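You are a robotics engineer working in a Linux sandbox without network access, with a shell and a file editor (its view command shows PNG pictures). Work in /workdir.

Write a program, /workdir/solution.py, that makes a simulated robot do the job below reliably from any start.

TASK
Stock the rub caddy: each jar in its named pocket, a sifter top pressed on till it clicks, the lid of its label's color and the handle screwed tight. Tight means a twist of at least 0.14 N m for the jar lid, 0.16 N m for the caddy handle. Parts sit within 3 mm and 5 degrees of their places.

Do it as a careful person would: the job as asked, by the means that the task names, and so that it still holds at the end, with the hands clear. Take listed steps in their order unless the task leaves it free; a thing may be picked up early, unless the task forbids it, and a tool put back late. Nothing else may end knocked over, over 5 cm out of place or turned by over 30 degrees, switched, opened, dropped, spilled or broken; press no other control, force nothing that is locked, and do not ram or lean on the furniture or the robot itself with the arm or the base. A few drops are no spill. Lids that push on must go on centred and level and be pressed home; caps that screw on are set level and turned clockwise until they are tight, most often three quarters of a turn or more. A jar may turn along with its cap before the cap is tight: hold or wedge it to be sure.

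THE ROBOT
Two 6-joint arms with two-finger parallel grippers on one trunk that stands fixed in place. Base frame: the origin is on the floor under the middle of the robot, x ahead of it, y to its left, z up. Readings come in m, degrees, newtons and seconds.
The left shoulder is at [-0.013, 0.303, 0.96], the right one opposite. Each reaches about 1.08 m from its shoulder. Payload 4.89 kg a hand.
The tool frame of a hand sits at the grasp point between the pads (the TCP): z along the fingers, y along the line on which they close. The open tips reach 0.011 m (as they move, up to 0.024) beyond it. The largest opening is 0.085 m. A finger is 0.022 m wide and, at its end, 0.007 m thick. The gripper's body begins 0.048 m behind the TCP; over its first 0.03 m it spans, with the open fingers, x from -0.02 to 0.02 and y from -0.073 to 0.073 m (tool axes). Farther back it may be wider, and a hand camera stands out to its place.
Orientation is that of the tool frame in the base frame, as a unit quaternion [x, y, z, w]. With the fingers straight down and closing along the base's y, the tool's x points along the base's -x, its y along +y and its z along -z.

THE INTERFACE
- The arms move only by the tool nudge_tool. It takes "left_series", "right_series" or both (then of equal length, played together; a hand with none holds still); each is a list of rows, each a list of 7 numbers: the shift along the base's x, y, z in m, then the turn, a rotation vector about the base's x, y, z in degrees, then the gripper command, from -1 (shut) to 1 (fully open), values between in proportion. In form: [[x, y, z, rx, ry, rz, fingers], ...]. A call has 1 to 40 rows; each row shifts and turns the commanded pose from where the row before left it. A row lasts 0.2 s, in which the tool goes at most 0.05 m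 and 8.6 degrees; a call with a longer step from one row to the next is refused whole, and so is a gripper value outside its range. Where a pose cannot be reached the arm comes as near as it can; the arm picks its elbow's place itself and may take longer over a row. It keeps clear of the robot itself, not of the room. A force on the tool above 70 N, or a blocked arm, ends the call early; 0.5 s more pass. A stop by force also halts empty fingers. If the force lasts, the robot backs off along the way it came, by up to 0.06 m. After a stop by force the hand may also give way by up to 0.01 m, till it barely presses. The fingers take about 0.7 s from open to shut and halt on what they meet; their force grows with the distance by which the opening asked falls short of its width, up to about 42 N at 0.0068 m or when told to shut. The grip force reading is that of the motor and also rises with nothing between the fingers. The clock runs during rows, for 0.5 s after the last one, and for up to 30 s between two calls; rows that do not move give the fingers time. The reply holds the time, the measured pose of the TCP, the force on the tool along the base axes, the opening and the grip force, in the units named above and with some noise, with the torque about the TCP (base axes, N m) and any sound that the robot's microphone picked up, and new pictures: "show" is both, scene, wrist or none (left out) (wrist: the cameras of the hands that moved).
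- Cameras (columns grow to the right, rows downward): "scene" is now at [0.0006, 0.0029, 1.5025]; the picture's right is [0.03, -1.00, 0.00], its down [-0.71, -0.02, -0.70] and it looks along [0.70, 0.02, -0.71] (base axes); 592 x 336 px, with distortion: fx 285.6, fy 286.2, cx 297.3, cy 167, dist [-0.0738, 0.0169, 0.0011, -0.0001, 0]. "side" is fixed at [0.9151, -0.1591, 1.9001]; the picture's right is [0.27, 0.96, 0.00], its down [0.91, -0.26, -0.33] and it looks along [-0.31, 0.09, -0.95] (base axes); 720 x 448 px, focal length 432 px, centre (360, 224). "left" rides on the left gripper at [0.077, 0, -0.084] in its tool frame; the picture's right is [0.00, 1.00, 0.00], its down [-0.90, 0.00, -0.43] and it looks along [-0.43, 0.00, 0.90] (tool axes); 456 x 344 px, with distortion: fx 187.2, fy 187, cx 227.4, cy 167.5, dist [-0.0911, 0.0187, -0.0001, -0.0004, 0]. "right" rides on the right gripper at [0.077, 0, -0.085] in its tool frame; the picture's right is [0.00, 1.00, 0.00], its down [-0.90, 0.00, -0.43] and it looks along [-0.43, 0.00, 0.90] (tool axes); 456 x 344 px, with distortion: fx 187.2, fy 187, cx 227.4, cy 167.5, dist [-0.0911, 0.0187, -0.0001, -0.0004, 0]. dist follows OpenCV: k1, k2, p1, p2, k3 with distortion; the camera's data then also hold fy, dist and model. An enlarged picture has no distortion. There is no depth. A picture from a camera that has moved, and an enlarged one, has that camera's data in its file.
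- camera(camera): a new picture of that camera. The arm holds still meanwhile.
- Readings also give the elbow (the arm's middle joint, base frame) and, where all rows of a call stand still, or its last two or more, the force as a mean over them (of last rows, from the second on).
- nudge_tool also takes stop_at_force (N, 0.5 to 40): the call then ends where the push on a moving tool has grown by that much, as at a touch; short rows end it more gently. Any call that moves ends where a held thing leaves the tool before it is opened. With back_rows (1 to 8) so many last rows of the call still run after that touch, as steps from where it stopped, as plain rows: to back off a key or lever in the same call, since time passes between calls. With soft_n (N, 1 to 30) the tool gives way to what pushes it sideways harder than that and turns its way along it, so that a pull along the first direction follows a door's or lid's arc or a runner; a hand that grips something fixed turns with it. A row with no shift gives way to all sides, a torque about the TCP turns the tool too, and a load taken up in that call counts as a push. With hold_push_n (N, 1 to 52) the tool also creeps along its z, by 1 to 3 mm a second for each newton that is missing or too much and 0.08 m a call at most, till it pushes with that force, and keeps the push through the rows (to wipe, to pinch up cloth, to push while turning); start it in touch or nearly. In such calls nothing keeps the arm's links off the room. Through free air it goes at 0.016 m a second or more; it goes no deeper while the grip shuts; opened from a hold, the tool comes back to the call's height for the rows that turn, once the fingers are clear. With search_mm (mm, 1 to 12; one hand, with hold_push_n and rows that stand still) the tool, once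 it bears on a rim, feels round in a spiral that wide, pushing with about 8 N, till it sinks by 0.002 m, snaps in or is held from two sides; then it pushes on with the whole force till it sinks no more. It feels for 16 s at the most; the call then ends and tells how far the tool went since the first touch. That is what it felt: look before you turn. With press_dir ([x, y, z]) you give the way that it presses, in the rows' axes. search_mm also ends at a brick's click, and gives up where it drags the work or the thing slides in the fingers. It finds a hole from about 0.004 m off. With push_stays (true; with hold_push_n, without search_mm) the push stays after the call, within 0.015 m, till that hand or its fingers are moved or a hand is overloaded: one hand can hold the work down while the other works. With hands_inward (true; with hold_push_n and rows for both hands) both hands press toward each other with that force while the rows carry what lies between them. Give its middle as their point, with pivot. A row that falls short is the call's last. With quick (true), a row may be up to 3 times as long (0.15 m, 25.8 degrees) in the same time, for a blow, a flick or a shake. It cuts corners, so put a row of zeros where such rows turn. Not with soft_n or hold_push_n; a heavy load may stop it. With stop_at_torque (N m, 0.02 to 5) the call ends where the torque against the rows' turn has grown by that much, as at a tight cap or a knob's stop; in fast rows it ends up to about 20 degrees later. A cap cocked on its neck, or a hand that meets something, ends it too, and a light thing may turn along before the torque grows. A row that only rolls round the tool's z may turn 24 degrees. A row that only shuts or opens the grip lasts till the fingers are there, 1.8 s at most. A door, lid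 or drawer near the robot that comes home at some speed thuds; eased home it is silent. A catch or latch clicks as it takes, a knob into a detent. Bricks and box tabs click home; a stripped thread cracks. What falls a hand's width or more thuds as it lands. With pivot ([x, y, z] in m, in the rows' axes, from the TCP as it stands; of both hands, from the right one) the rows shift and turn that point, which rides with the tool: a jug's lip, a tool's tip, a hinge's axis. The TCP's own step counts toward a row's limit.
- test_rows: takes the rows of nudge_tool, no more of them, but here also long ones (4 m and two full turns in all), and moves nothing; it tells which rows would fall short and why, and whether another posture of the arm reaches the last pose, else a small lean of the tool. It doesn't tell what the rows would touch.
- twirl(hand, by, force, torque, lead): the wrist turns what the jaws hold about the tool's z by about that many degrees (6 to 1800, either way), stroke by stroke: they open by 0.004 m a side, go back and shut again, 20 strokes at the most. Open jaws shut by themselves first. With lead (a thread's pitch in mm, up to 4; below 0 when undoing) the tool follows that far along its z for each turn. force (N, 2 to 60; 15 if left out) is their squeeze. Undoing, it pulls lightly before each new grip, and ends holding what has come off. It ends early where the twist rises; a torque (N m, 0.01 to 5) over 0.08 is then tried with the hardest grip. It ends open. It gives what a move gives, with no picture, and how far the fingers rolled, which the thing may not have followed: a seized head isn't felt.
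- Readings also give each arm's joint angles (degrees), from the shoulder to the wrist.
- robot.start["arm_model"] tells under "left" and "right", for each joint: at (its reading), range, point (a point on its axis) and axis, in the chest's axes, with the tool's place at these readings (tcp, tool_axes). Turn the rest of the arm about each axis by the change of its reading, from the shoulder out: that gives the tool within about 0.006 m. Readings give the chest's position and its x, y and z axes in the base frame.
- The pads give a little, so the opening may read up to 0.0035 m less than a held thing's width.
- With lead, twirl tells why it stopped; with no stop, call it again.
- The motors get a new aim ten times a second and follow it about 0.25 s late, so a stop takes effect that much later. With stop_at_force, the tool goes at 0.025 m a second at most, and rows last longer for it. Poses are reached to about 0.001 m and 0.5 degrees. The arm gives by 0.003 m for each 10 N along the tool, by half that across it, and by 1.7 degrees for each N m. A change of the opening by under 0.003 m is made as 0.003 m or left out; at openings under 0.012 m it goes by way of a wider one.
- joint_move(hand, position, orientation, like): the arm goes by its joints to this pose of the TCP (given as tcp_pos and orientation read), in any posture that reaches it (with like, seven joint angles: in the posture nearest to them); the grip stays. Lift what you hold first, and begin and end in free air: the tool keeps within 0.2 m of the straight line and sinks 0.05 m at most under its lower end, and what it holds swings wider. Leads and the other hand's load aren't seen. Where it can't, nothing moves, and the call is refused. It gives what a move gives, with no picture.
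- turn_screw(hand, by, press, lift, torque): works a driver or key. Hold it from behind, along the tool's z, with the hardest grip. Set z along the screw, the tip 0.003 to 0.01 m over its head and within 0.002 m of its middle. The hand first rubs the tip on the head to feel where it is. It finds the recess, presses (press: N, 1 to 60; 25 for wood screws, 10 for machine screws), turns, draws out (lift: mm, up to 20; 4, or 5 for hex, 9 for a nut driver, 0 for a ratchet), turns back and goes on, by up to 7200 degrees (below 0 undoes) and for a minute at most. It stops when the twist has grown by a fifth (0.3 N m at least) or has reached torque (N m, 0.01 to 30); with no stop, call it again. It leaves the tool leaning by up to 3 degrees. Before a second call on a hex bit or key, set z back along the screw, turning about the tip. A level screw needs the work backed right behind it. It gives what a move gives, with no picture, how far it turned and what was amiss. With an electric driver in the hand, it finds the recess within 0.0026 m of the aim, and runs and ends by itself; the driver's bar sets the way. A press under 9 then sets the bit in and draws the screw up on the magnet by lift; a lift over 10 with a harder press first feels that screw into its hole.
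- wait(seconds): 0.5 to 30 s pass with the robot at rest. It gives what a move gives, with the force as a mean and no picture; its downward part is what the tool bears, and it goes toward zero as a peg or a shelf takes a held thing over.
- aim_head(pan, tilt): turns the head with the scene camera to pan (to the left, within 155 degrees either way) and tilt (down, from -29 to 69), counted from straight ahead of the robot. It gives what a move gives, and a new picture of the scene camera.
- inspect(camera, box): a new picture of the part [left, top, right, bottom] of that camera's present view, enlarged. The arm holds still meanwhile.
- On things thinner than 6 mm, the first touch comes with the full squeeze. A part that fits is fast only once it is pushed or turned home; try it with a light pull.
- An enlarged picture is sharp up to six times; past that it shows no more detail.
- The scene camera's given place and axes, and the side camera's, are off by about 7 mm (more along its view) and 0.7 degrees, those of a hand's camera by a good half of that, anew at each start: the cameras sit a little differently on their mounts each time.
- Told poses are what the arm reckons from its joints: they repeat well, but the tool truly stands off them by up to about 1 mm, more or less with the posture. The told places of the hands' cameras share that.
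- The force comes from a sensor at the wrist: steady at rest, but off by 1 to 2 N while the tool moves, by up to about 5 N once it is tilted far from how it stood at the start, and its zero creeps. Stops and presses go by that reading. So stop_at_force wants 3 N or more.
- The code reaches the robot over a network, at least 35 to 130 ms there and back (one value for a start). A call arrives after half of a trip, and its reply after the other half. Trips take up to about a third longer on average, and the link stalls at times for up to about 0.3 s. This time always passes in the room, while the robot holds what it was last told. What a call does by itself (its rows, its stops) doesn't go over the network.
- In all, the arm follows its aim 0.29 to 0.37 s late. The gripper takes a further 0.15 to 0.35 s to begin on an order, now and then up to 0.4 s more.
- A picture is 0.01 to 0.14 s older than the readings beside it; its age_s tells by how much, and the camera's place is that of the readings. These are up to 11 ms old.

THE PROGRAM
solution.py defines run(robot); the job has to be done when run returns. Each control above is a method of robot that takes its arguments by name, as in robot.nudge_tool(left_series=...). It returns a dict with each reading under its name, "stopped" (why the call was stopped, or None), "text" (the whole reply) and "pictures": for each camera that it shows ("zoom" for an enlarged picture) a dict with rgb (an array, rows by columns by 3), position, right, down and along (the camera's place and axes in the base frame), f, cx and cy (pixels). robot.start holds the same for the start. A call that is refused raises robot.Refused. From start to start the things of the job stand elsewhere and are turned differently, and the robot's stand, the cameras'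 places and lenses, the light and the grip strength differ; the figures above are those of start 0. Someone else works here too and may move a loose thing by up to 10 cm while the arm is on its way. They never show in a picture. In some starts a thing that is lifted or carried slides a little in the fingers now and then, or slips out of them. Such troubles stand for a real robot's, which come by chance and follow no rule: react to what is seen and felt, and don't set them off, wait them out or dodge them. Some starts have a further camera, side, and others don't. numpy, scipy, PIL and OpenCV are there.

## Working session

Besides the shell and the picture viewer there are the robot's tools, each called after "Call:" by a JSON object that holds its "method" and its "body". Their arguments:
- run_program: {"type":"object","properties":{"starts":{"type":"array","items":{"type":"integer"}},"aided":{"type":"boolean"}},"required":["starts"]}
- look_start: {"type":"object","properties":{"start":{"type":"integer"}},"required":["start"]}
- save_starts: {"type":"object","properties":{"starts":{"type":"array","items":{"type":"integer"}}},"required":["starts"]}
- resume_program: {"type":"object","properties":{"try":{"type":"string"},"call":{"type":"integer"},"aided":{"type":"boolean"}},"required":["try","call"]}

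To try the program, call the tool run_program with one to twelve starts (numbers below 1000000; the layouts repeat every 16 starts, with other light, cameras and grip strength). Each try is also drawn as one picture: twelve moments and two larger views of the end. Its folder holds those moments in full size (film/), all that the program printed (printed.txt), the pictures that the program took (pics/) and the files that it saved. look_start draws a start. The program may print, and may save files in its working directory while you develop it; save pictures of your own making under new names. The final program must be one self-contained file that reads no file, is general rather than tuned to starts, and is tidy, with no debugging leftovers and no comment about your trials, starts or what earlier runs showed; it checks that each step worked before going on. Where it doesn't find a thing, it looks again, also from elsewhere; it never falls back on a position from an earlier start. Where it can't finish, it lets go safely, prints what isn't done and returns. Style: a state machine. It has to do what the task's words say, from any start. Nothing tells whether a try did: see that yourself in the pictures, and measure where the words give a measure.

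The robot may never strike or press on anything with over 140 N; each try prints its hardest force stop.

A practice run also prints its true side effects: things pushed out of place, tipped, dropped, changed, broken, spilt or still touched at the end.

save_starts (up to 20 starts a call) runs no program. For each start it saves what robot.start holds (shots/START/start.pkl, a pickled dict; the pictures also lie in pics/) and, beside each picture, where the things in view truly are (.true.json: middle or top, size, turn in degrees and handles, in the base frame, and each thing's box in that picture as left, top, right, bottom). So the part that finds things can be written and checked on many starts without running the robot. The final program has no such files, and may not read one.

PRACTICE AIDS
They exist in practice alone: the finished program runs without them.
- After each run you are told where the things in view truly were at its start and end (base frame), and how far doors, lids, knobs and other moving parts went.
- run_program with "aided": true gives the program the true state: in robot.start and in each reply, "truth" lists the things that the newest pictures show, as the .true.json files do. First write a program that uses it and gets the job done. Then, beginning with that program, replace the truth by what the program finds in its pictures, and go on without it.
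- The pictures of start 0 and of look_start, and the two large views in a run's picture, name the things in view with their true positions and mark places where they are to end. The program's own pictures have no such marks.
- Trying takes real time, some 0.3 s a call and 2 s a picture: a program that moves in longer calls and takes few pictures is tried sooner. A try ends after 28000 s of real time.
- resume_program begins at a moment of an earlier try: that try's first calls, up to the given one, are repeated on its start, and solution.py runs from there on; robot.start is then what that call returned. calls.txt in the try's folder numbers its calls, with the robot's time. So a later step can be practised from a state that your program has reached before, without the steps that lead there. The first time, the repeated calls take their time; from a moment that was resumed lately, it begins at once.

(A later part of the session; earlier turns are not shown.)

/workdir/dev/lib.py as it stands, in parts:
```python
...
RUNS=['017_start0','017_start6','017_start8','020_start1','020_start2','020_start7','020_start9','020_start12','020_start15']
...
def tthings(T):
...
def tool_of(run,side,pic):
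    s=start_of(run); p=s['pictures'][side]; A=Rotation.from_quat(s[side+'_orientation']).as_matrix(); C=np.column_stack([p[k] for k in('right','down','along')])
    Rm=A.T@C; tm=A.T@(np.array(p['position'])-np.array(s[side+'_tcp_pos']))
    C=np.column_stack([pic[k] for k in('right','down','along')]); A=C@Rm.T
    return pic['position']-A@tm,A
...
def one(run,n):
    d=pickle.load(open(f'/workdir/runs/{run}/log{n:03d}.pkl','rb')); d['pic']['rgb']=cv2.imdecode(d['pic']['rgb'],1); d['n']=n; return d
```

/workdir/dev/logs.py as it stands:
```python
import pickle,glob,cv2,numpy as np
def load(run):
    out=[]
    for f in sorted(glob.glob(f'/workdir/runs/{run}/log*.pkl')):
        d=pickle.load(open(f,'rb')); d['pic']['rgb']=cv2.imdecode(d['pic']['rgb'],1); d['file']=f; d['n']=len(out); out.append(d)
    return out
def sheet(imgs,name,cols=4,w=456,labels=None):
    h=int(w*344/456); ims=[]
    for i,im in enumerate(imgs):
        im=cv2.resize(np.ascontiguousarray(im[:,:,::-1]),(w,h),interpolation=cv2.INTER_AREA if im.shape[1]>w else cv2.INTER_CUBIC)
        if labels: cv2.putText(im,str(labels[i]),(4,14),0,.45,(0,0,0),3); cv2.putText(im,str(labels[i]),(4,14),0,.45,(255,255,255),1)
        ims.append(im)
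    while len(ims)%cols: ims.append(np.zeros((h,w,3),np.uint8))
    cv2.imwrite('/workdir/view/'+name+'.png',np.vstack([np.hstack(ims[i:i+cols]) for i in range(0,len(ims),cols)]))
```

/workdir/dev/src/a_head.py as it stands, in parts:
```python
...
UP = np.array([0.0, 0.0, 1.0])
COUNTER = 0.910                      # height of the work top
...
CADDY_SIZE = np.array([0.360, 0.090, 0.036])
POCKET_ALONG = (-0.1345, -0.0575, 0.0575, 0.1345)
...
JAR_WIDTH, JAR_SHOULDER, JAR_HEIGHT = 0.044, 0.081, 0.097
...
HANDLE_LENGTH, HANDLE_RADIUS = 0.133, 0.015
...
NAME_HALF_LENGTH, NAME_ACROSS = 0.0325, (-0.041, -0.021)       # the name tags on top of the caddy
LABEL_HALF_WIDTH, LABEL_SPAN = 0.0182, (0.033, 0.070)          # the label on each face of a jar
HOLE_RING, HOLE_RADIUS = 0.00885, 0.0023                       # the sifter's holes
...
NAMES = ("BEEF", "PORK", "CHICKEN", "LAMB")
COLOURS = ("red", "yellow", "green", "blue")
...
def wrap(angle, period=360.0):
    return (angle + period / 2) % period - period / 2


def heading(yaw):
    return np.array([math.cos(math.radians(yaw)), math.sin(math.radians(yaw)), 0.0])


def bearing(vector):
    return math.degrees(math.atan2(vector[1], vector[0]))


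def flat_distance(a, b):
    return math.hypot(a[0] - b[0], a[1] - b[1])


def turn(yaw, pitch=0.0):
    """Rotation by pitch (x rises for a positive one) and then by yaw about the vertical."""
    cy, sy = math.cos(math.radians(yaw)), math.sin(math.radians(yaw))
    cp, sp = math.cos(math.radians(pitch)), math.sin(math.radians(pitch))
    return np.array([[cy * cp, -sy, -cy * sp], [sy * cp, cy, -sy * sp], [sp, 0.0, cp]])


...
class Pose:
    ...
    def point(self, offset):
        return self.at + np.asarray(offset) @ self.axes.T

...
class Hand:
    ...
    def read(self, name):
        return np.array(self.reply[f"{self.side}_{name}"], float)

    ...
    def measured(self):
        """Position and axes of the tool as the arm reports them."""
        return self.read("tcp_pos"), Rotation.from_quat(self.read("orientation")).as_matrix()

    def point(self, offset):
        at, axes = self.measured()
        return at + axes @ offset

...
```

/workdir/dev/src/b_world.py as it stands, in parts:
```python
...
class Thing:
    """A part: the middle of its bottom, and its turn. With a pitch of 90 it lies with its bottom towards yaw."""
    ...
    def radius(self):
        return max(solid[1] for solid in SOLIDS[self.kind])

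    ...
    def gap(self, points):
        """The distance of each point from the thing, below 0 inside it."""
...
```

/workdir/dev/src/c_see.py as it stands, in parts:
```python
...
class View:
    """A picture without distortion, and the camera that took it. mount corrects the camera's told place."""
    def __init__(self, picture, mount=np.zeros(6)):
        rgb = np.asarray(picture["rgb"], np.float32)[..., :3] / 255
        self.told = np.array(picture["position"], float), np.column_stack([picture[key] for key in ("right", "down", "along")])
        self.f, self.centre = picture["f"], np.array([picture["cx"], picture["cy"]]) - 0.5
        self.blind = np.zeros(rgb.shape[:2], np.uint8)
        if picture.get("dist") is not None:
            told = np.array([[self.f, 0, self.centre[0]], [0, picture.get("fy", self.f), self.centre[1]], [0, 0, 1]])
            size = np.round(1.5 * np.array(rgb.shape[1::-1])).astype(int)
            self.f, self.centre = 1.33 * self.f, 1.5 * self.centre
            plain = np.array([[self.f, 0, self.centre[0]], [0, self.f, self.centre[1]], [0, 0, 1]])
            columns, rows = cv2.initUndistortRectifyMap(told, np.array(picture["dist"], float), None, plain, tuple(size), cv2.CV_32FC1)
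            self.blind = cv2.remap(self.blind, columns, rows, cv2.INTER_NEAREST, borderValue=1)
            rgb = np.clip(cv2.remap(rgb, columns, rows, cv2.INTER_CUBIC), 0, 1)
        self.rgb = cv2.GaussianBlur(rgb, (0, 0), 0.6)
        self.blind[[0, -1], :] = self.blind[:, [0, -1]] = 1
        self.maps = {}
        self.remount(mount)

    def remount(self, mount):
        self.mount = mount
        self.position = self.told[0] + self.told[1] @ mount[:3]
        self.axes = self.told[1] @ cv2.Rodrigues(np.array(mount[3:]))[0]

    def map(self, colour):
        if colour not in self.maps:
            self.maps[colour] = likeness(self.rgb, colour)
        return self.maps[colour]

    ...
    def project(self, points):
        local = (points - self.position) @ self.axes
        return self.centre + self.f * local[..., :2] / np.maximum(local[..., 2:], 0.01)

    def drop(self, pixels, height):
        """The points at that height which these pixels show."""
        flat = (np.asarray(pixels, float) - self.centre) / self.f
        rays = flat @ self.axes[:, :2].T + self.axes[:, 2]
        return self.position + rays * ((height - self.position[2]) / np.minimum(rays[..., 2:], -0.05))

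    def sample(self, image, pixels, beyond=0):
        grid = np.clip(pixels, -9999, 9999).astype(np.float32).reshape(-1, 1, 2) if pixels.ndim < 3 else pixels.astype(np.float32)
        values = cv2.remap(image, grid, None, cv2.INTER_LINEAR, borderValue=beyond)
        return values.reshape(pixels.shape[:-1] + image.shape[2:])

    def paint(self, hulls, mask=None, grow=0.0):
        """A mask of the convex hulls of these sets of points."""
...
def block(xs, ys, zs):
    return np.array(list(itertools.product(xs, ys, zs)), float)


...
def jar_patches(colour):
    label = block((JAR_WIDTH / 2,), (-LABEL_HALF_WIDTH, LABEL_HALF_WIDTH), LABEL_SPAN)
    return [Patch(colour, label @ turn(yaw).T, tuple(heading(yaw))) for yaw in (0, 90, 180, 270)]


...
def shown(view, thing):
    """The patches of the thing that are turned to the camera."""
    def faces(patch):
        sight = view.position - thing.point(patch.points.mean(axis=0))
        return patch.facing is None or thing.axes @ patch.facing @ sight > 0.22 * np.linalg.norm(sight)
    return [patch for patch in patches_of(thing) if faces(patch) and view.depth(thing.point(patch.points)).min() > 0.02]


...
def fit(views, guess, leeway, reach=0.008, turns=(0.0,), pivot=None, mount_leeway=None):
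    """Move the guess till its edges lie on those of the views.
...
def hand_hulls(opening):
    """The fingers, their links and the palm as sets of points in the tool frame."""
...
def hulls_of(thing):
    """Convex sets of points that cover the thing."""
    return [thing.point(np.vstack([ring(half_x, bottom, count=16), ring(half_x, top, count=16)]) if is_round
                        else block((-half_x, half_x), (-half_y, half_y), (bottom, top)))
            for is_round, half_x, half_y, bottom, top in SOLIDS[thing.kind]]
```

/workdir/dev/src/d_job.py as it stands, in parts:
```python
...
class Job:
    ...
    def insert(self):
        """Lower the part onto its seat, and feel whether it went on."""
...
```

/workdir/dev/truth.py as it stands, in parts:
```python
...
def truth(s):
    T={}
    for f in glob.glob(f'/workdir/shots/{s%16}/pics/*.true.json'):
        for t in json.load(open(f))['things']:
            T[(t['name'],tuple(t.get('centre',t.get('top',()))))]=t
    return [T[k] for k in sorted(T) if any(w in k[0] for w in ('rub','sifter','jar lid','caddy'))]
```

```bash
cd /workdir; python - <<'E'
import re
p='/workdir/dev/src/a_head.py'
s=open(p).read()
a=s.index('LABEL_HALF_WIDTH, LABEL_SPAN'); b=s.index('NAMES = ')
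s=s[:a]+'''LABEL_OUT, LABEL_HALF_WIDTH, LABEL_SPAN = 0.0225, 0.0181, (0.0336, 0.0698)      # on each face of a jar
HOLE_RING, HOLE_RADIUS = 0.00885, 0.0024                       # the sifter's holes
# Profiles of the turned parts, as (radius, height); the handle's in three convex pieces.
SIFTER_PROFILE = ((0.01828, 0.0), (0.01828, 0.0081), (0.01735, 0.009))
LID_PROFILE = ((0.02225, 0.0002), (0.02225, 0.0183), (0.0205, 0.0199))
HANDLE_PIECES = (((0.015, 0.0), (0.015, 0.0152), (0.00815, 0.0277)),
                 ((0.00815, 0.0277), (0.007, 0.1045)),
                 ((0.007, 0.1045), (0.015, 0.1125), (0.015, 0.1264), (0.0095, 0.1322)))
'''+s[b:]
open(p,'w').write(s)
p='/workdir/dev/src/c_see.py'
s=open(p).read()
s=s.replace("block((JAR_WIDTH / 2,), (-LABEL","block((LABEL_OUT,), (-LABEL")
open(p,'w').write(s)
E
cat > dev/src/c_eyes.py <<'E'


def caddy_places(view, count=3):
    """Where the view shows a bar of pale wood of the caddy's size on a darker ground, the likeliest first."""
    cell, height = 0.006, COUNTER + 0.7 * CADDY_SIZE[2]
    xs, ys = np.arange(-0.3, 1.4, cell), np.arange(-1.3, 1.3, cell)
    ground = np.stack([*np.meshgrid(xs, ys), np.full((len(ys), len(xs)), height)], axis=-1)
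    pixels = view.project(ground)
    in_view = (view.sample(view.blind, pixels, 1) == 0) & (view.depth(ground) > 0.05)
    wood = view.sample(view.map("wood"), pixels) * in_view
    shifts = cell * np.stack(np.meshgrid(np.arange(-42, 43), np.arange(-42, 43)), axis=-1)
    yaws, merits = np.arange(0.0, 180.0, 4.0), []
    for yaw in yaws:
        beyond = (abs(shifts @ turn(yaw)[:2, :2]) - CADDY_SIZE[:2] / 2).max(axis=-1)
        inside, around = beyond < 0, (beyond > 0.02) & (beyond < 0.055)
        merits.append(cv2.filter2D(wood, -1, inside / inside.sum() - 1.5 * around / around.sum(), borderType=cv2.BORDER_CONSTANT))
    best, turned, places = np.max(merits, axis=0), np.argmax(merits, axis=0), []
    while len(places) < count and best.max() > 0.12:
        row, column = np.unravel_index(best.argmax(), best.shape)
        places.append(Thing("caddy", np.array([xs[column], ys[row], COUNTER]), yaws[turned[row, column]], score=float(best.max())))
        cv2.circle(best, (int(column), int(row)), 25, 0, -1)
    return places


def word_likeness(view, thing, corner, along, down):
    """How much the print on a rectangle of the thing looks like each of the names."""
    columns, rows = np.meshgrid(np.linspace(0, 1, 160), np.linspace(0, 1, 48))
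    pixels = view.project(thing.point(corner + columns[..., None] * along + rows[..., None] * down))
    if view.sample(view.blind, pixels, 1).any():
        return np.zeros(len(NAMES))
    colours = view.sample(view.rgb, pixels)
    paper = np.median(np.vstack([colours[0], colours[-1]]), axis=0)

    def cropped(ink):
        rows, columns = (np.flatnonzero(ink.max(axis=axis) > 0.5 * np.percentile(ink, 98)) for axis in (1, 0))
        ink = cv2.resize(ink[rows[0]:rows[-1] + 1, columns[0]:columns[-1] + 1], (96, 24), interpolation=cv2.INTER_AREA)
        return cv2.GaussianBlur(ink, (0, 0), 1.6).ravel()

    seen = cropped(np.linalg.norm(colours - paper, axis=2) + 1e-6 * columns.astype(np.float32))
    printed = [cv2.putText(np.zeros((90, 420), np.float32), name, (10, 65), cv2.FONT_HERSHEY_SIMPLEX, 2.2, 1.0, 8) for name in NAMES]
    return np.array([np.corrcoef(seen, cropped(word))[0, 1] for word in printed])


def blobs(view, mask, least, most):
    """The pixels of each blob of the mask whose area, were it on the counter, lies between least and most."""
    mask = cv2.morphologyEx((mask & (view.blind == 0)).astype(np.uint8), cv2.MORPH_CLOSE, np.ones((3, 3), np.uint8))
    count, labels, stats, centres = cv2.connectedComponentsWithStats(mask)
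    for label in range(1, count):
        place = view.drop(centres[label], COUNTER + 0.02)
        if least < stats[label, cv2.CC_STAT_AREA] * (view.depth(place) / view.f) ** 2 < most and flat_distance(place, view.position) < 0.5:
            yield np.argwhere(labels == label)[:, ::-1].astype(float)


def centred(kind, middle, yaw, pitch, colour=""):
    thing = Thing(kind, middle, yaw, pitch, colour)
    return replace(thing, at=middle - thing.axes[:, 2] * thing.length / 2)


def guesses(view, kind, colour, fallen):
    """For each blob that may be such a part, the ways in which the part could stand or lie there."""
    if kind == "handle":
        brown = view.map("brown") > 0.5
        wide = round(0.045 * view.f / (view.position[2] - COUNTER))
        floor = cv2.morphologyEx(cv2.medianBlur(brown.astype(np.uint8), 5), cv2.MORPH_OPEN, cv2.getStructuringElement(cv2.MORPH_ELLIPSE, (wide, wide)))
        for pixels in blobs(view, brown & (cv2.dilate(floor, np.ones((5, 5), np.uint8)) == 0), 0.0005, 0.005):
            points = view.drop(pixels, COUNTER + HANDLE_RADIUS)
            middle = points.mean(axis=0)
            axis = np.linalg.svd(points - middle, full_matrices=False)[2][0]
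            low, high = np.percentile((points - middle) @ axis, [0.5, 99.5])
            places = [(low + high) / 2] if high - low > 0.122 else [low + HANDLE_LENGTH / 2, high - HANDLE_LENGTH / 2]
            if 0.04 < high - low < 0.16:
                yield [centred(kind, middle + place * axis, bearing(axis) + flip, 90.0) for place in places for flip in (0, 180)]
        return
    least, most = {"jar": (0.0001, 0.003), "lid": (0.0005, 0.004), "sifter": (0.0002, 0.003)}[kind]
    for pixels in blobs(view, view.map(colour or "white") > 0.5, least, most):
        def place(height):
            return view.drop(pixels.mean(axis=0), COUNTER + height)
        blank = Thing(kind, np.zeros(3))
        away = bearing(place(0.0) - view.position)
        if kind == "jar":
            label = np.mean(LABEL_SPAN)
            ways = [Thing(kind, place(label) - label * UP + 0.02 * heading(away), away, colour=colour)]
        else:
            ways = [centred(kind, place(blank.length / 2), away, 0.0, colour)]
        if fallen:
            ways.append(centred(kind, place(2 * blank.radius) - blank.radius * UP if kind == "jar" else place(blank.radius), away, 90.0, colour))
        yield ways


def settle(views, guess, reach, rough=False):
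    """Fit a loose part. A rough guess is tried in all its turns."""
    lying = abs(abs(guess.pitch) - 90) < 45
    turns = (0.0,)
    if guess.kind == "sifter" and not lying:
        turns = np.arange(-25.0, 35.0, 10.0)
    elif rough and guess.kind == "jar":
        turns = np.arange(-45.0, 45.0, 15.0)
    elif rough and lying and guess.kind != "handle":
        turns = np.arange(-180.0, 180.0, 20.0)
    leeway = (0.01, 0.004 if lying else 0.002, 0.0 if guess.kind == "lid" and not lying else 30.0, 4.0 * lying)
    return fit(views, guess, leeway, reach, turns)


def fill(view, thing):
    """The share of the thing's coloured faces that shows their colour; None if too little of them is in view."""
    patches = [patch for patch in shown(view, thing) if patch.colour != "dark"]
    mask = view.paint([thing.point(patch.points) for patch in patches]) > 0
    whole = sum(cv2.contourArea(cv2.convexHull(view.project(thing.point(patch.points)).astype(np.float32))) for patch in patches)
    mask &= view.blind == 0
    return float(view.map(patches[0].colour)[mask].mean()) if mask.sum() > max(40, 0.7 * whole) else None


class Eyes:
    """Takes the pictures and finds the things in them."""

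    def __init__(self, robot):
        self.robot = robot
        self.mounts = {}                 # for each hand, how its camera sits off its told place
        self.lenses = {}                 # for each hand, a whole picture and the tool's pose at that time
        self.tag_words = np.zeros((4, len(NAMES)))
        self.jar_words = {colour: np.zeros(len(NAMES)) for colour in COLOURS}

    def pocket_name(self, pocket):
        return NAMES[linear_sum_assignment(-self.tag_words)[1][pocket]]

    def pocket_colour(self, pocket):
        """The colour of the label that bears this pocket's name."""
        colours = linear_sum_assignment(-np.array([self.jar_words[colour] for colour in COLOURS]).T)[1]
        return COLOURS[colours[NAMES.index(self.pocket_name(pocket))]]

    # ------------------------------------------------------------------ pictures

    def look(self, hand, hide=(), at=None, radius=0.0):
        """A view of the hand's camera, enlarged round a point if one is given, and blind to the hand and to hide."""
        tool, axes = hand.measured()
        if at is None:
            picture = self.robot.camera(camera=hand.side)["pictures"][hand.side]
            self.lenses[hand.side] = picture, tool, axes
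        else:
            picture = self.robot.inspect(camera=hand.side, box=self.box(hand, at, radius))["pictures"]["zoom"]
        view = View(picture, self.mounts.get(hand.side, np.zeros(6)))
        view.paint([tool + hull @ axes.T for hull in hand_hulls(hand.width + 0.003)], view.blind, 0.001)
        view.paint([hull for thing in hide for hull in hulls_of(thing)], view.blind, 0.002)
        return view

    def box(self, hand, at, radius):
        """The part of the hand's picture that shows a ball of this radius."""
        picture, tool_then, axes_then = self.lenses[hand.side]
        tool, axes = hand.measured()
        sight = tool_then + axes_then @ ((at - tool) @ axes) - picture["position"]
        local = np.array([sight @ picture[key] for key in ("right", "down", "along")]) - self.mounts.get(hand.side, np.zeros(6))[:3]
        depth = max(local[2], 0.03)
        flat = np.clip(local[:2] / depth, -1.5, 1.5)
        k1, k2 = picture.get("dist", (0.0, 0.0))[:2]
        centre = [picture["cx"], picture["cy"]] + picture["f"] * flat * (1 + k1 * (flat @ flat) + k2 * (flat @ flat) ** 2)
        size = np.array(picture["rgb"].shape[1::-1])
        half = size / 2 * np.clip(2 * radius * math.sqrt(1 + flat @ flat) * picture["f"] / depth / size[1], 1 / 6, 0.9)
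        centre = np.clip(centre, half, size - half)
        return [int(edge) for edge in np.r_[np.ceil(centre - half), np.floor(centre + half)]]

    # ------------------------------------------------------------------ the caddy

    def caddy_from_head(self):
        """Places at which the head camera may be seeing the caddy."""
        return caddy_places(View(self.robot.camera(camera="scene")["pictures"]["scene"]))

    def look_along(self, hand, caddy, hide):
        """A whole view, and close views of the two halves of the caddy."""
        return [self.look(hand, hide)] + [self.look(hand, hide, caddy.point([along, 0.0, 0.025]), 0.075) for along in (-0.095, 0.095)]

    def calibrate(self, side, views, guess):
        """Fit the caddy and the camera's mount to views from several poses; the caddy, or None if it is not there."""
        results = []
        for flip in (0.0, 180.0):
            for view in views:
                view.remount(np.zeros(6))
            caddy = replace(guess, yaw=guess.yaw + flip)
            for reach, some in ((0.04, views[::3]), (0.004, views)):
                caddy = fit(some, caddy, (0.02, 0.0, 5.0, 0.0), reach, mount_leeway=(0.006, 0.008))
                for view in views:
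                    view.remount(some[0].mount)
            results.append((caddy.score, flip, caddy, views[0].mount))
        score, _, caddy, mount = max(results)
        print("   calib", side, [round(r[0], 2) for r in results], (mount * 1000).round(1))
        if score < 0.55:
            return None
        self.mounts[side] = mount
        for view, (pocket, along) in itertools.product(views, enumerate(POCKET_ALONG)):
            view.remount(mount)
            self.tag_words[pocket] += word_likeness(
                view, caddy, np.array([along - NAME_HALF_LENGTH + 0.0015, NAME_ACROSS[1] - 0.0015, CADDY_SIZE[2]]),
                np.array([2 * NAME_HALF_LENGTH - 0.003, 0, 0]), np.array([0, NAME_ACROSS[0] - NAME_ACROSS[1] + 0.003, 0]))
        return caddy

    def caddy_in(self, view, caddy):
        """The caddy where it was or, failing that, wherever the view shows it; None if it does not."""
        leeway = (0.01, 0.0, 3.0, 0.0)
        seen = fit([view], caddy, leeway, 0.012)
        if seen.score < 0.45:
            places = [replace(place, yaw=caddy.yaw + wrap(place.yaw - caddy.yaw, 180.0)) for place in caddy_places(view, 2)]
            seen = max([seen] + [fit([view], place, leeway, 0.03, (-4.0, 0.0, 4.0)) for place in places], key=lambda thing: thing.score)
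        return seen if seen.score > 0.35 else None

    # ------------------------------------------------------------------ the loose parts

    def scan(self, hand, view, wanted, found, fixed, fallen):
        """Add the wanted (kind, colour) parts that the view shows to those found, after a close look at each."""
        for kind, colour in sorted(wanted):
            for ways in guesses(view, kind, colour, fallen):
                if any(thing.score > 0.85 and thing.gap(way.middle) < 0.003 for thing in found for way in ways):
                    continue
                ways = [way for way in (settle([view], way, 0.012, rough=True) for way in ways) if way.score > 0.3]
                if not ways:
                    continue
                best = max(ways, key=lambda way: way.score)
                close = self.look(hand, fixed, best.middle, 0.6 * max(best.length, 0.06))
                thing = max((settle([close], way, 0.005) for way in ways), key=lambda way: way.score)
                thing.score *= min(1.0, (fill(close, thing) or 0.3) / 0.55)
                print("   scan", kind, colour, thing.at.round(3), round(thing.yaw), round(thing.pitch), round(best.score, 2), round(thing.score, 2))
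                if thing.score > 0.45:
                    found.append(thing)
                    if kind == "jar":
                        self.read_jar(close, thing)

    def read_jar(self, view, jar):
        for yaw in (0, 90, 180, 270):
            sight = view.position - jar.middle
            frontal = jar.axes @ heading(yaw) @ sight / np.linalg.norm(sight)
            if frontal > 0.35:
                corner = LABEL_OUT * heading(yaw) + (LABEL_HALF_WIDTH - 0.001) * heading(yaw - 90) + 0.066 * UP
                self.jar_words[jar.colour] += frontal * word_likeness(view, jar, corner, 2 * (LABEL_HALF_WIDTH - 0.001) * heading(yaw + 90), -0.016 * UP)
E
cat > dev/t7.py <<'E'
from lib import *
import glob
# coarse caddy from scene pictures: parked logs and raw starts
ims=[]
for run in RUNS:
    d=one(run,0); v=View(d['pic']); c=[t for t in tthings(d['reply']['truth']) if t.kind=='caddy'][0]; t0=time.time(); P=caddy_places(v)
    print(run,[(round(p.score,2),round(flat_distance(p.at,c.at)*1e3),round(wrap(p.yaw-c.yaw,180))) for p in P],round(time.time()-t0,1))
sys.path.insert(0,'.'); from truth import truth
o=[]
for n in sorted(int(x.split('/')[-1]) for x in glob.glob('/workdir/shots/*')):
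    s=pickle.load(open(f'/workdir/shots/{n}/start.pkl','rb')); T=truth(n); T=T if isinstance(T,list) else list(T.values()); c=[t for t in T if t['name']=='rub caddy']
    if not c: continue
    P=caddy_places(View(s['pictures']['scene'])); o.append((n,[(round(p.score,2),round(flat_distance(p.at,c[0]['centre'])*1e3)) for p in P][:2]))
print(o)
E
cd dev; python t7.py
```

```text
017_start0 [(0.56, 9, 2), (0.3, 151, 2), (0.22, 152, -10)] 1.2
017_start6 [(0.64, 20, -3), (0.32, 952, 53), (0.3, 160, 1)] 1.7
017_start8 [(0.71, 7, -2), (0.3, 148, -2), (0.29, 551, -78)] 1.7
020_start1 [(0.65, 22, 1), (0.31, 146, -3), (0.29, 163, 1)] 1.2
020_start2 [(0.64, 15, 6), (0.51, 1113, 30), (0.43, 1011, 14)] 1.2
020_start7 [(0.72, 27, -2), (0.33, 583, -66), (0.31, 172, -2)] 1.1
020_start9 [(0.8, 22, 3), (0.34, 149, 3), (0.33, 161, 7)] 1.3
020_start12 [(0.79, 29, -1), (0.56, 1184, 23), (0.39, 180, 83)] 1.1
020_start15 [(0.7, 48, 0), (0.32, 187, 0), (0.31, 134, 0)] 1.0
[(0, [(0.51, 9), (0.31, 151)]), (1, [(0.62, 22), (0.29, 165)]), (2, [(0.64, 17), (0.32, 1172)]), (3, [(0.86, 15), (0.4, 146)]), (4, [(0.76, 28), (0.33, 1117)]), (5, [(0.56, 14), (0.3, 146)]), (6, [(0.61, 20), (0.31, 952)]), (7, [(0.71, 38), (0.36, 127)]), (8, [(0.7, 1), (0.29, 154)]), (9, [(0.79, 22), (0.33, 161)]), (10, [(0.6, 11), (0.38, 1148)]), (11, [(0.7, 11), (0.29, 150)]), (12, [(0.67, 29), (0.39, 180)]), (13, [(0.55, 25), (0.36, 1068)]), (14, [(0.65, 27), (0.32, 576)]), (15, [(0.58, 99), (0.32, 62)]), (16, [(0.55, 12), (0.34, 979)]), (33, [(0.69, 16), (0.33, 161)]), (50, [(0.62, 11), (0.35, 155)]), (67, [(0.82, 2), (0.38, 1186)]), (84, [(0.73, 6), (0.6, 1130)]), (101, [(0.73, 14), (0.33, 153)]), (118, [(0.63, 16), (0.35, 1068)]), (135, [(0.65, 20), (0.35, 139)]), (152, [(0.43, 13), (0.39, 141)]), (169, [(0.71, 15), (0.36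, 1096)]), (186, [(0.5, 16), (0.29, 167)]), (203, [(0.83, 26), (0.35, 139)]), (220, [(0.83, 17), (0.42, 1043)]), (237, [(0.62, 30), (0.35, 150)]), (254, [(0.45, 59), (0.3, 553)]), (271, [(0.6, 29), (0.27, 171)]), (1000, [(0.74, 19), (0.31, 983)]), (5003, [(0.78, 16), (0.31, 139)]), (70006, [(0.57, 14), (0.37, 1100)]), (900012, [(0.75, 8), (0.37, 1122)])]
```

```bash
cd /workdir; ls; ls dev dev/src; wc -l dev/src/*; cat dev/mk.sh
```

```text
dev
pics
runs
shots
solution.py
start0
view
dev:
_sol.py
base.py
cam.py
e1.py
e2.py
k.py
lib.py
logs.py
lst.py
map.py
mk.sh
mont.py
mounts.pkl
src
t1.py
t2.py
t3.py
t4.py
t5.py
t6.py
t7.py
t_conv.py
t_plan.py
t_reach.py
truth.py

dev/src:
a_head.py
b_world.py
c_eyes.py
c_see.py
c_truth.py
d_job.py
e_dev.py
e_run.py
  264 dev/src/a_head.py
  266 dev/src/b_world.py
  231 dev/src/c_eyes.py
  301 dev/src/c_see.py
   93 dev/src/c_truth.py
  452 dev/src/d_job.py
   40 dev/src/e_dev.py
    4 dev/src/e_run.py
 1651 total
#!/bin/bash
# mk.sh eyes tail [until]
cd /workdir; cat dev/src/a_head.py dev/src/b_world.py dev/src/c_$1.py dev/src/d_job.py dev/src/e_$2.py > solution.py
[ -n "$3" ] && sed -i "s/^UNTIL=1e9/UNTIL=$3/" solution.py
python -c "import solution" && wc -l solution.py
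```

```bash
cd /workdir; cat dev/src/a_head.py
```

```text
"""Stock the rub caddy: jars into their named pockets, then sifters, lids and the handle.

Everything is found with the cameras. The head finds the caddy, the hand cameras survey the counter,
and each part, grip and seat is measured from close by just before it is used. The job runs as a
state machine (class Job); a step that does not check out is undone and tried again.

Lengths are in metres and angles in degrees, in the robot's base frame.
"""
import itertools
import math
from dataclasses import dataclass, field, replace

import cv2
import numpy as np
from scipy.optimize import least_squares, linear_sum_assignment
from scipy.spatial.transform import Rotation

UP = np.array([0.0, 0.0, 1.0])
COUNTER = 0.910                      # height of the work top

# The parts. Heights count from a part's own bottom.
CADDY_SIZE = np.array([0.360, 0.090, 0.036])
POCKET_ALONG = (-0.1345, -0.0575, 0.0575, 0.1345)
POCKET_ACROSS = 0.007                # pockets and stud lie this far off the middle, away from the labels
POCKET_FLOOR = 0.012
JAR_WIDTH, JAR_SHOULDER, JAR_HEIGHT = 0.044, 0.081, 0.097
SIFTER_RADIUS, SIFTER_HEIGHT = 0.018, 0.009
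LID_RADIUS, LID_HEIGHT = 0.022, 0.020
HANDLE_LENGTH, HANDLE_RADIUS = 0.133, 0.015
STUD_RADIUS, STUD_HEIGHT = 0.004, 0.014
NAME_HALF_LENGTH, NAME_ACROSS = 0.0325, (-0.041, -0.021)       # the name tags on top of the caddy
LABEL_OUT, LABEL_HALF_WIDTH, LABEL_SPAN = 0.0225, 0.0181, (0.0336, 0.0698)      # on each face of a jar
HOLE_RING, HOLE_RADIUS = 0.00885, 0.0024                       # the sifter's holes
# Profiles of the turned parts, as (radius, height); the handle's in three convex pieces.
SIFTER_PROFILE = ((0.01828, 0.0), (0.01828, 0.0081), (0.01735, 0.009))
LID_PROFILE = ((0.02225, 0.0002), (0.02225, 0.0183), (0.0205, 0.0199))
HANDLE_PIECES = (((0.015, 0.0), (0.015, 0.0152), (0.00815, 0.0277)),
                 ((0.00815, 0.0277), (0.007, 0.1045)),
                 ((0.007, 0.1045), (0.015, 0.1125), (0.015, 0.1264), (0.0095, 0.1322)))
NAMES = ("BEEF", "PORK", "CHICKEN", "LAMB")
COLOURS = ("red", "yellow", "green", "blue")


# ---------------------------------------------------------------------------------------------- geometry

def wrap(angle, period=360.0):
    return (angle + period / 2) % period - period / 2


def heading(yaw):
    return np.array([math.cos(math.radians(yaw)), math.sin(math.radians(yaw)), 0.0])


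def bearing(vector):
    return math.degrees(math.atan2(vector[1], vector[0]))


def flat_distance(a, b):
    return math.hypot(a[0] - b[0], a[1] - b[1])


def turn(yaw, pitch=0.0):
    """Rotation by pitch (x rises for a positive one) and then by yaw about the vertical."""
    cy, sy = math.cos(math.radians(yaw)), math.sin(math.radians(yaw))
    cp, sp = math.cos(math.radians(pitch)), math.sin(math.radians(pitch))
    return np.array([[cy * cp, -sy, -cy * sp], [sy * cp, cy, -sy * sp], [sp, 0.0, cp]])


@dataclass(frozen=True)
class Pose:
    """A pose of a hand whose fingers close along a level line and lean towards yaw by tilt."""
    at: np.ndarray
    yaw: float
    tilt: float

    @property
    def axes(self):
        return turn(self.yaw, self.tilt) * [-1.0, 1.0, -1.0]

    @staticmethod
    def placing(offset, point, yaw, tilt):
        """The pose that brings offset (tool frame) to point."""
        return Pose(point - Pose(point, yaw, tilt).axes @ offset, yaw, tilt)

    def point(self, offset):
        return self.at + np.asarray(offset) @ self.axes.T

    def offset(self, point):
        return (np.asarray(point) - self.at) @ self.axes

    def shifted(self, shift):
        return replace(self, at=self.at + shift)

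    def towards(self, other, share, offset=np.zeros(3)):
        """A pose on the way to other, on which offset travels in a straight line."""
        start = self.point(offset)
        return Pose.placing(offset, start + share * (other.point(offset) - start),
                            self.yaw + share * (other.yaw - self.yaw), self.tilt + share * (other.tilt - self.tilt))


# ---------------------------------------------------------------------------------------------- the arms

UPPER_ARM, FOREARM, WRIST_SIDEWAYS, WRIST_LINK, HAND_LENGTH = 0.425, 0.392, 0.134, 0.100, 0.2418
FULL_OPENING = 0.085
SHUT = 0.0


def arm_base(side):
    return np.array([0.06, 0.42 if side == "left" else -0.42, 0.96])


@dataclass
class Posture:
    slack: float                     # how much farther the arm could stretch
    heading: float
    roll: float                      # the last joint
    links: np.ndarray                # points along the wrist and the forearm


def posture(side, pose):
    """How the arm stands in this pose, or None if it cannot get there."""
    sign = 1.0 if side == "right" else -1.0
    axes, base = pose.axes, arm_base(side)
    wrist = pose.at - HAND_LENGTH * axes[:, 2] - base
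    radius = math.hypot(wrist[0], wrist[1])
    if radius < 0.27:
        return None
    yaw = bearing(wrist) - sign * math.degrees(math.asin(WRIST_SIDEWAYS / radius))
    ahead, left = heading(yaw), heading(yaw + 90.0)
    if abs(axes[:, 2] @ left) > 0.88:
        return None
    link = np.cross(axes[:, 2], left)
    link /= np.linalg.norm(link)
    bend = wrist - WRIST_LINK * link
    out, rise = bend @ ahead, bend[2]
    span = math.hypot(out, rise)
    slack = UPPER_ARM + FOREARM - span
    roll = math.degrees(math.atan2(axes[:, 1] @ link, -axes[:, 0] @ link))
    if slack < 0.003 or span < 0.18 or abs(roll) > 172.0:
        return None
    lift = math.atan2(rise, out) + math.acos((UPPER_ARM ** 2 + span ** 2 - FOREARM ** 2) / (2 * UPPER_ARM * span))
    elbow = UPPER_ARM * (math.cos(lift) * ahead + math.sin(lift) * UP)
    end = out * ahead + rise * UP
    links = [wrist + 0.06 * axes[:, 2], wrist, bend, (bend + end) / 2] + [end + k * (elbow - end) for k in (0, 0.15, 0.3)]
    return Posture(slack, yaw, roll, base + np.array(links))


def within_reach(side, pose):
    """The pose itself, or the nearest one behind it that the arm reaches."""
    inward = (arm_base(side) - pose.at) * [1, 1, 0]
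    inward /= np.linalg.norm(inward)
    back = -heading(pose.yaw)
    for way in ([back] if back @ inward > 0.7 else []) + [inward]:
        for distance in np.arange(0.0, 0.4, 0.004):
            nearer = pose.shifted(distance * way)
            if posture(side, nearer):
                return nearer
    return pose


def tip_length(opening):
    """How far the finger tips stand out beyond the TCP."""
    return float(np.interp(opening, [0.02, 0.036, 0.044, 0.06, 0.085], [0.0243, 0.0232, 0.0222, 0.0193, 0.011]))


class Hand:
    """One arm. It keeps track of the commanded pose, since the robot takes only steps from it."""

    def __init__(self, robot, side):
        self.robot, self.side = robot, side
        self.reply = robot.start
        self.opening = FULL_OPENING
        self.pose = Pose(np.zeros(3), 0.0, 0.0)
        self.axes = np.eye(3)
        self.sync()

    def read(self, name):
        return np.array(self.reply[f"{self.side}_{name}"], float)

    @property
    def width(self):
        return float(self.read("width"))

    def measured(self):
        """Position and axes of the tool as the arm reports them."""
        return self.read("tcp_pos"), Rotation.from_quat(self.read("orientation")).as_matrix()

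    def point(self, offset):
        at, axes = self.measured()
        return at + axes @ offset

    def sync(self):
        at, self.axes = self.measured()
        pose = Pose(at, bearing(self.axes[:, 1]) - 90.0, math.degrees(math.atan2(-self.axes[2, 0], -self.axes[2, 2])))
        self.pose = self.unwound(pose)

    def unwound(self, pose):
        """The same pose with its yaw counted as the last joint counts it."""
        wrist = pose.at - HAND_LENGTH * pose.axes[:, 2] - arm_base(self.side)
        sideways = math.degrees(math.asin(min(1.0, WRIST_SIDEWAYS / math.hypot(wrist[0], wrist[1]))))
        middle = bearing(wrist) - (sideways if self.side == "right" else -sideways)
        return replace(pose, yaw=middle + wrap(pose.yaw - middle))

    def line(self, start, end, step=0.045, angle=7.0, offset=np.zeros(3)):
        """Poses, one for each row, that lead from start to end."""
        distance = max(np.linalg.norm(end.at - start.at), np.linalg.norm(end.point(offset) - start.point(offset)))
        rows = math.ceil(max(distance / step, math.hypot(end.yaw - start.yaw, end.tilt - start.tilt) / angle, 1e-6))
        return [start.towards(end, k / rows, offset) for k in range(1, rows + 1)]

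    def play(self, poses, opening=None, **options):
        """Go through the poses, a row for each. False if something stopped the hand on the way."""
        self.opening = self.opening if opening is None else opening
        fingers = float(np.clip(2 * self.opening / FULL_OPENING - 1, -1, 1))
        for first in range(0, len(poses), 40):
            rows = []
            for pose in poses[first:first + 40]:
                shift = pose.at - self.pose.at
                swing = Rotation.from_matrix(pose.axes @ self.axes.T).as_rotvec(degrees=True)
                parts = math.ceil(max(np.linalg.norm(shift) / 0.0495, np.linalg.norm(swing) / 8.5, 1e-6))
                rows += [[*map(float, shift / parts), *map(float, swing / parts), fingers]] * parts
                self.pose, self.axes = pose, pose.axes
            for row in range(0, len(rows), 40):
                self.reply = self.robot.nudge_tool(**{f"{self.side}_series": rows[row:row + 40]}, **options)
                if self.reply["stopped"]:
                    self.sync()
                    return False
        at, axes = self.measured()
        swing = Rotation.from_matrix(axes @ self.axes.T).as_rotvec()
        if np.linalg.norm(at - self.pose.at) > 0.0015 or np.linalg.norm(swing) > 0.014:
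            self.sync()
        else:
            self.pose = self.pose.shifted(0.3 * (at - self.pose.at))
            self.axes = Rotation.from_rotvec(0.3 * swing).as_matrix() @ self.axes
        return True

    def move(self, pose, opening=None, step=0.045, angle=7.0, offset=np.zeros(3), **options):
        pose = replace(pose, yaw=self.pose.yaw + self.unwound(pose).yaw - self.unwound(self.pose).yaw)
        return self.play(self.line(self.pose, pose, step, angle, offset), opening, **options)

    def reach(self, pose, offset=np.zeros(3), within=0.001):
        """Move to pose, and make up for what the reading says is amiss."""
        for _ in range(3):
            if not self.move(pose, offset=offset) or np.linalg.norm(self.point(offset) - pose.point(offset)) < within:
                break
            self.sync()

    def heard_click(self):
        return any(sound in self.reply["text"] for sound in ("snap", "click"))

    def grip(self, opening):
        self.play([self.pose], opening)
        return self.width

    def travel(self, goal, height, opening=None, **options):
        """Rise to height, cross over and come down on goal."""
        start, goal = self.unwound(self.pose), self.unwound(goal)
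        above_start = start.shifted(max(0.0, height - start.at[2]) * UP)
        above_goal = goal.shifted(max(0.0, height - goal.at[2]) * UP)
        poses = []
        for a, b in ((start, above_start), (above_start, above_goal), (above_goal, goal)):
            if np.linalg.norm(b.at - a.at) > 1e-6 or (a.yaw, a.tilt) != (b.yaw, b.tilt):
                poses += poses[-1:] + [within_reach(self.side, pose) for pose in self.line(a, b, step=0.04)]
        return self.play(poses + poses[-1:] or [goal], opening, **options)
```

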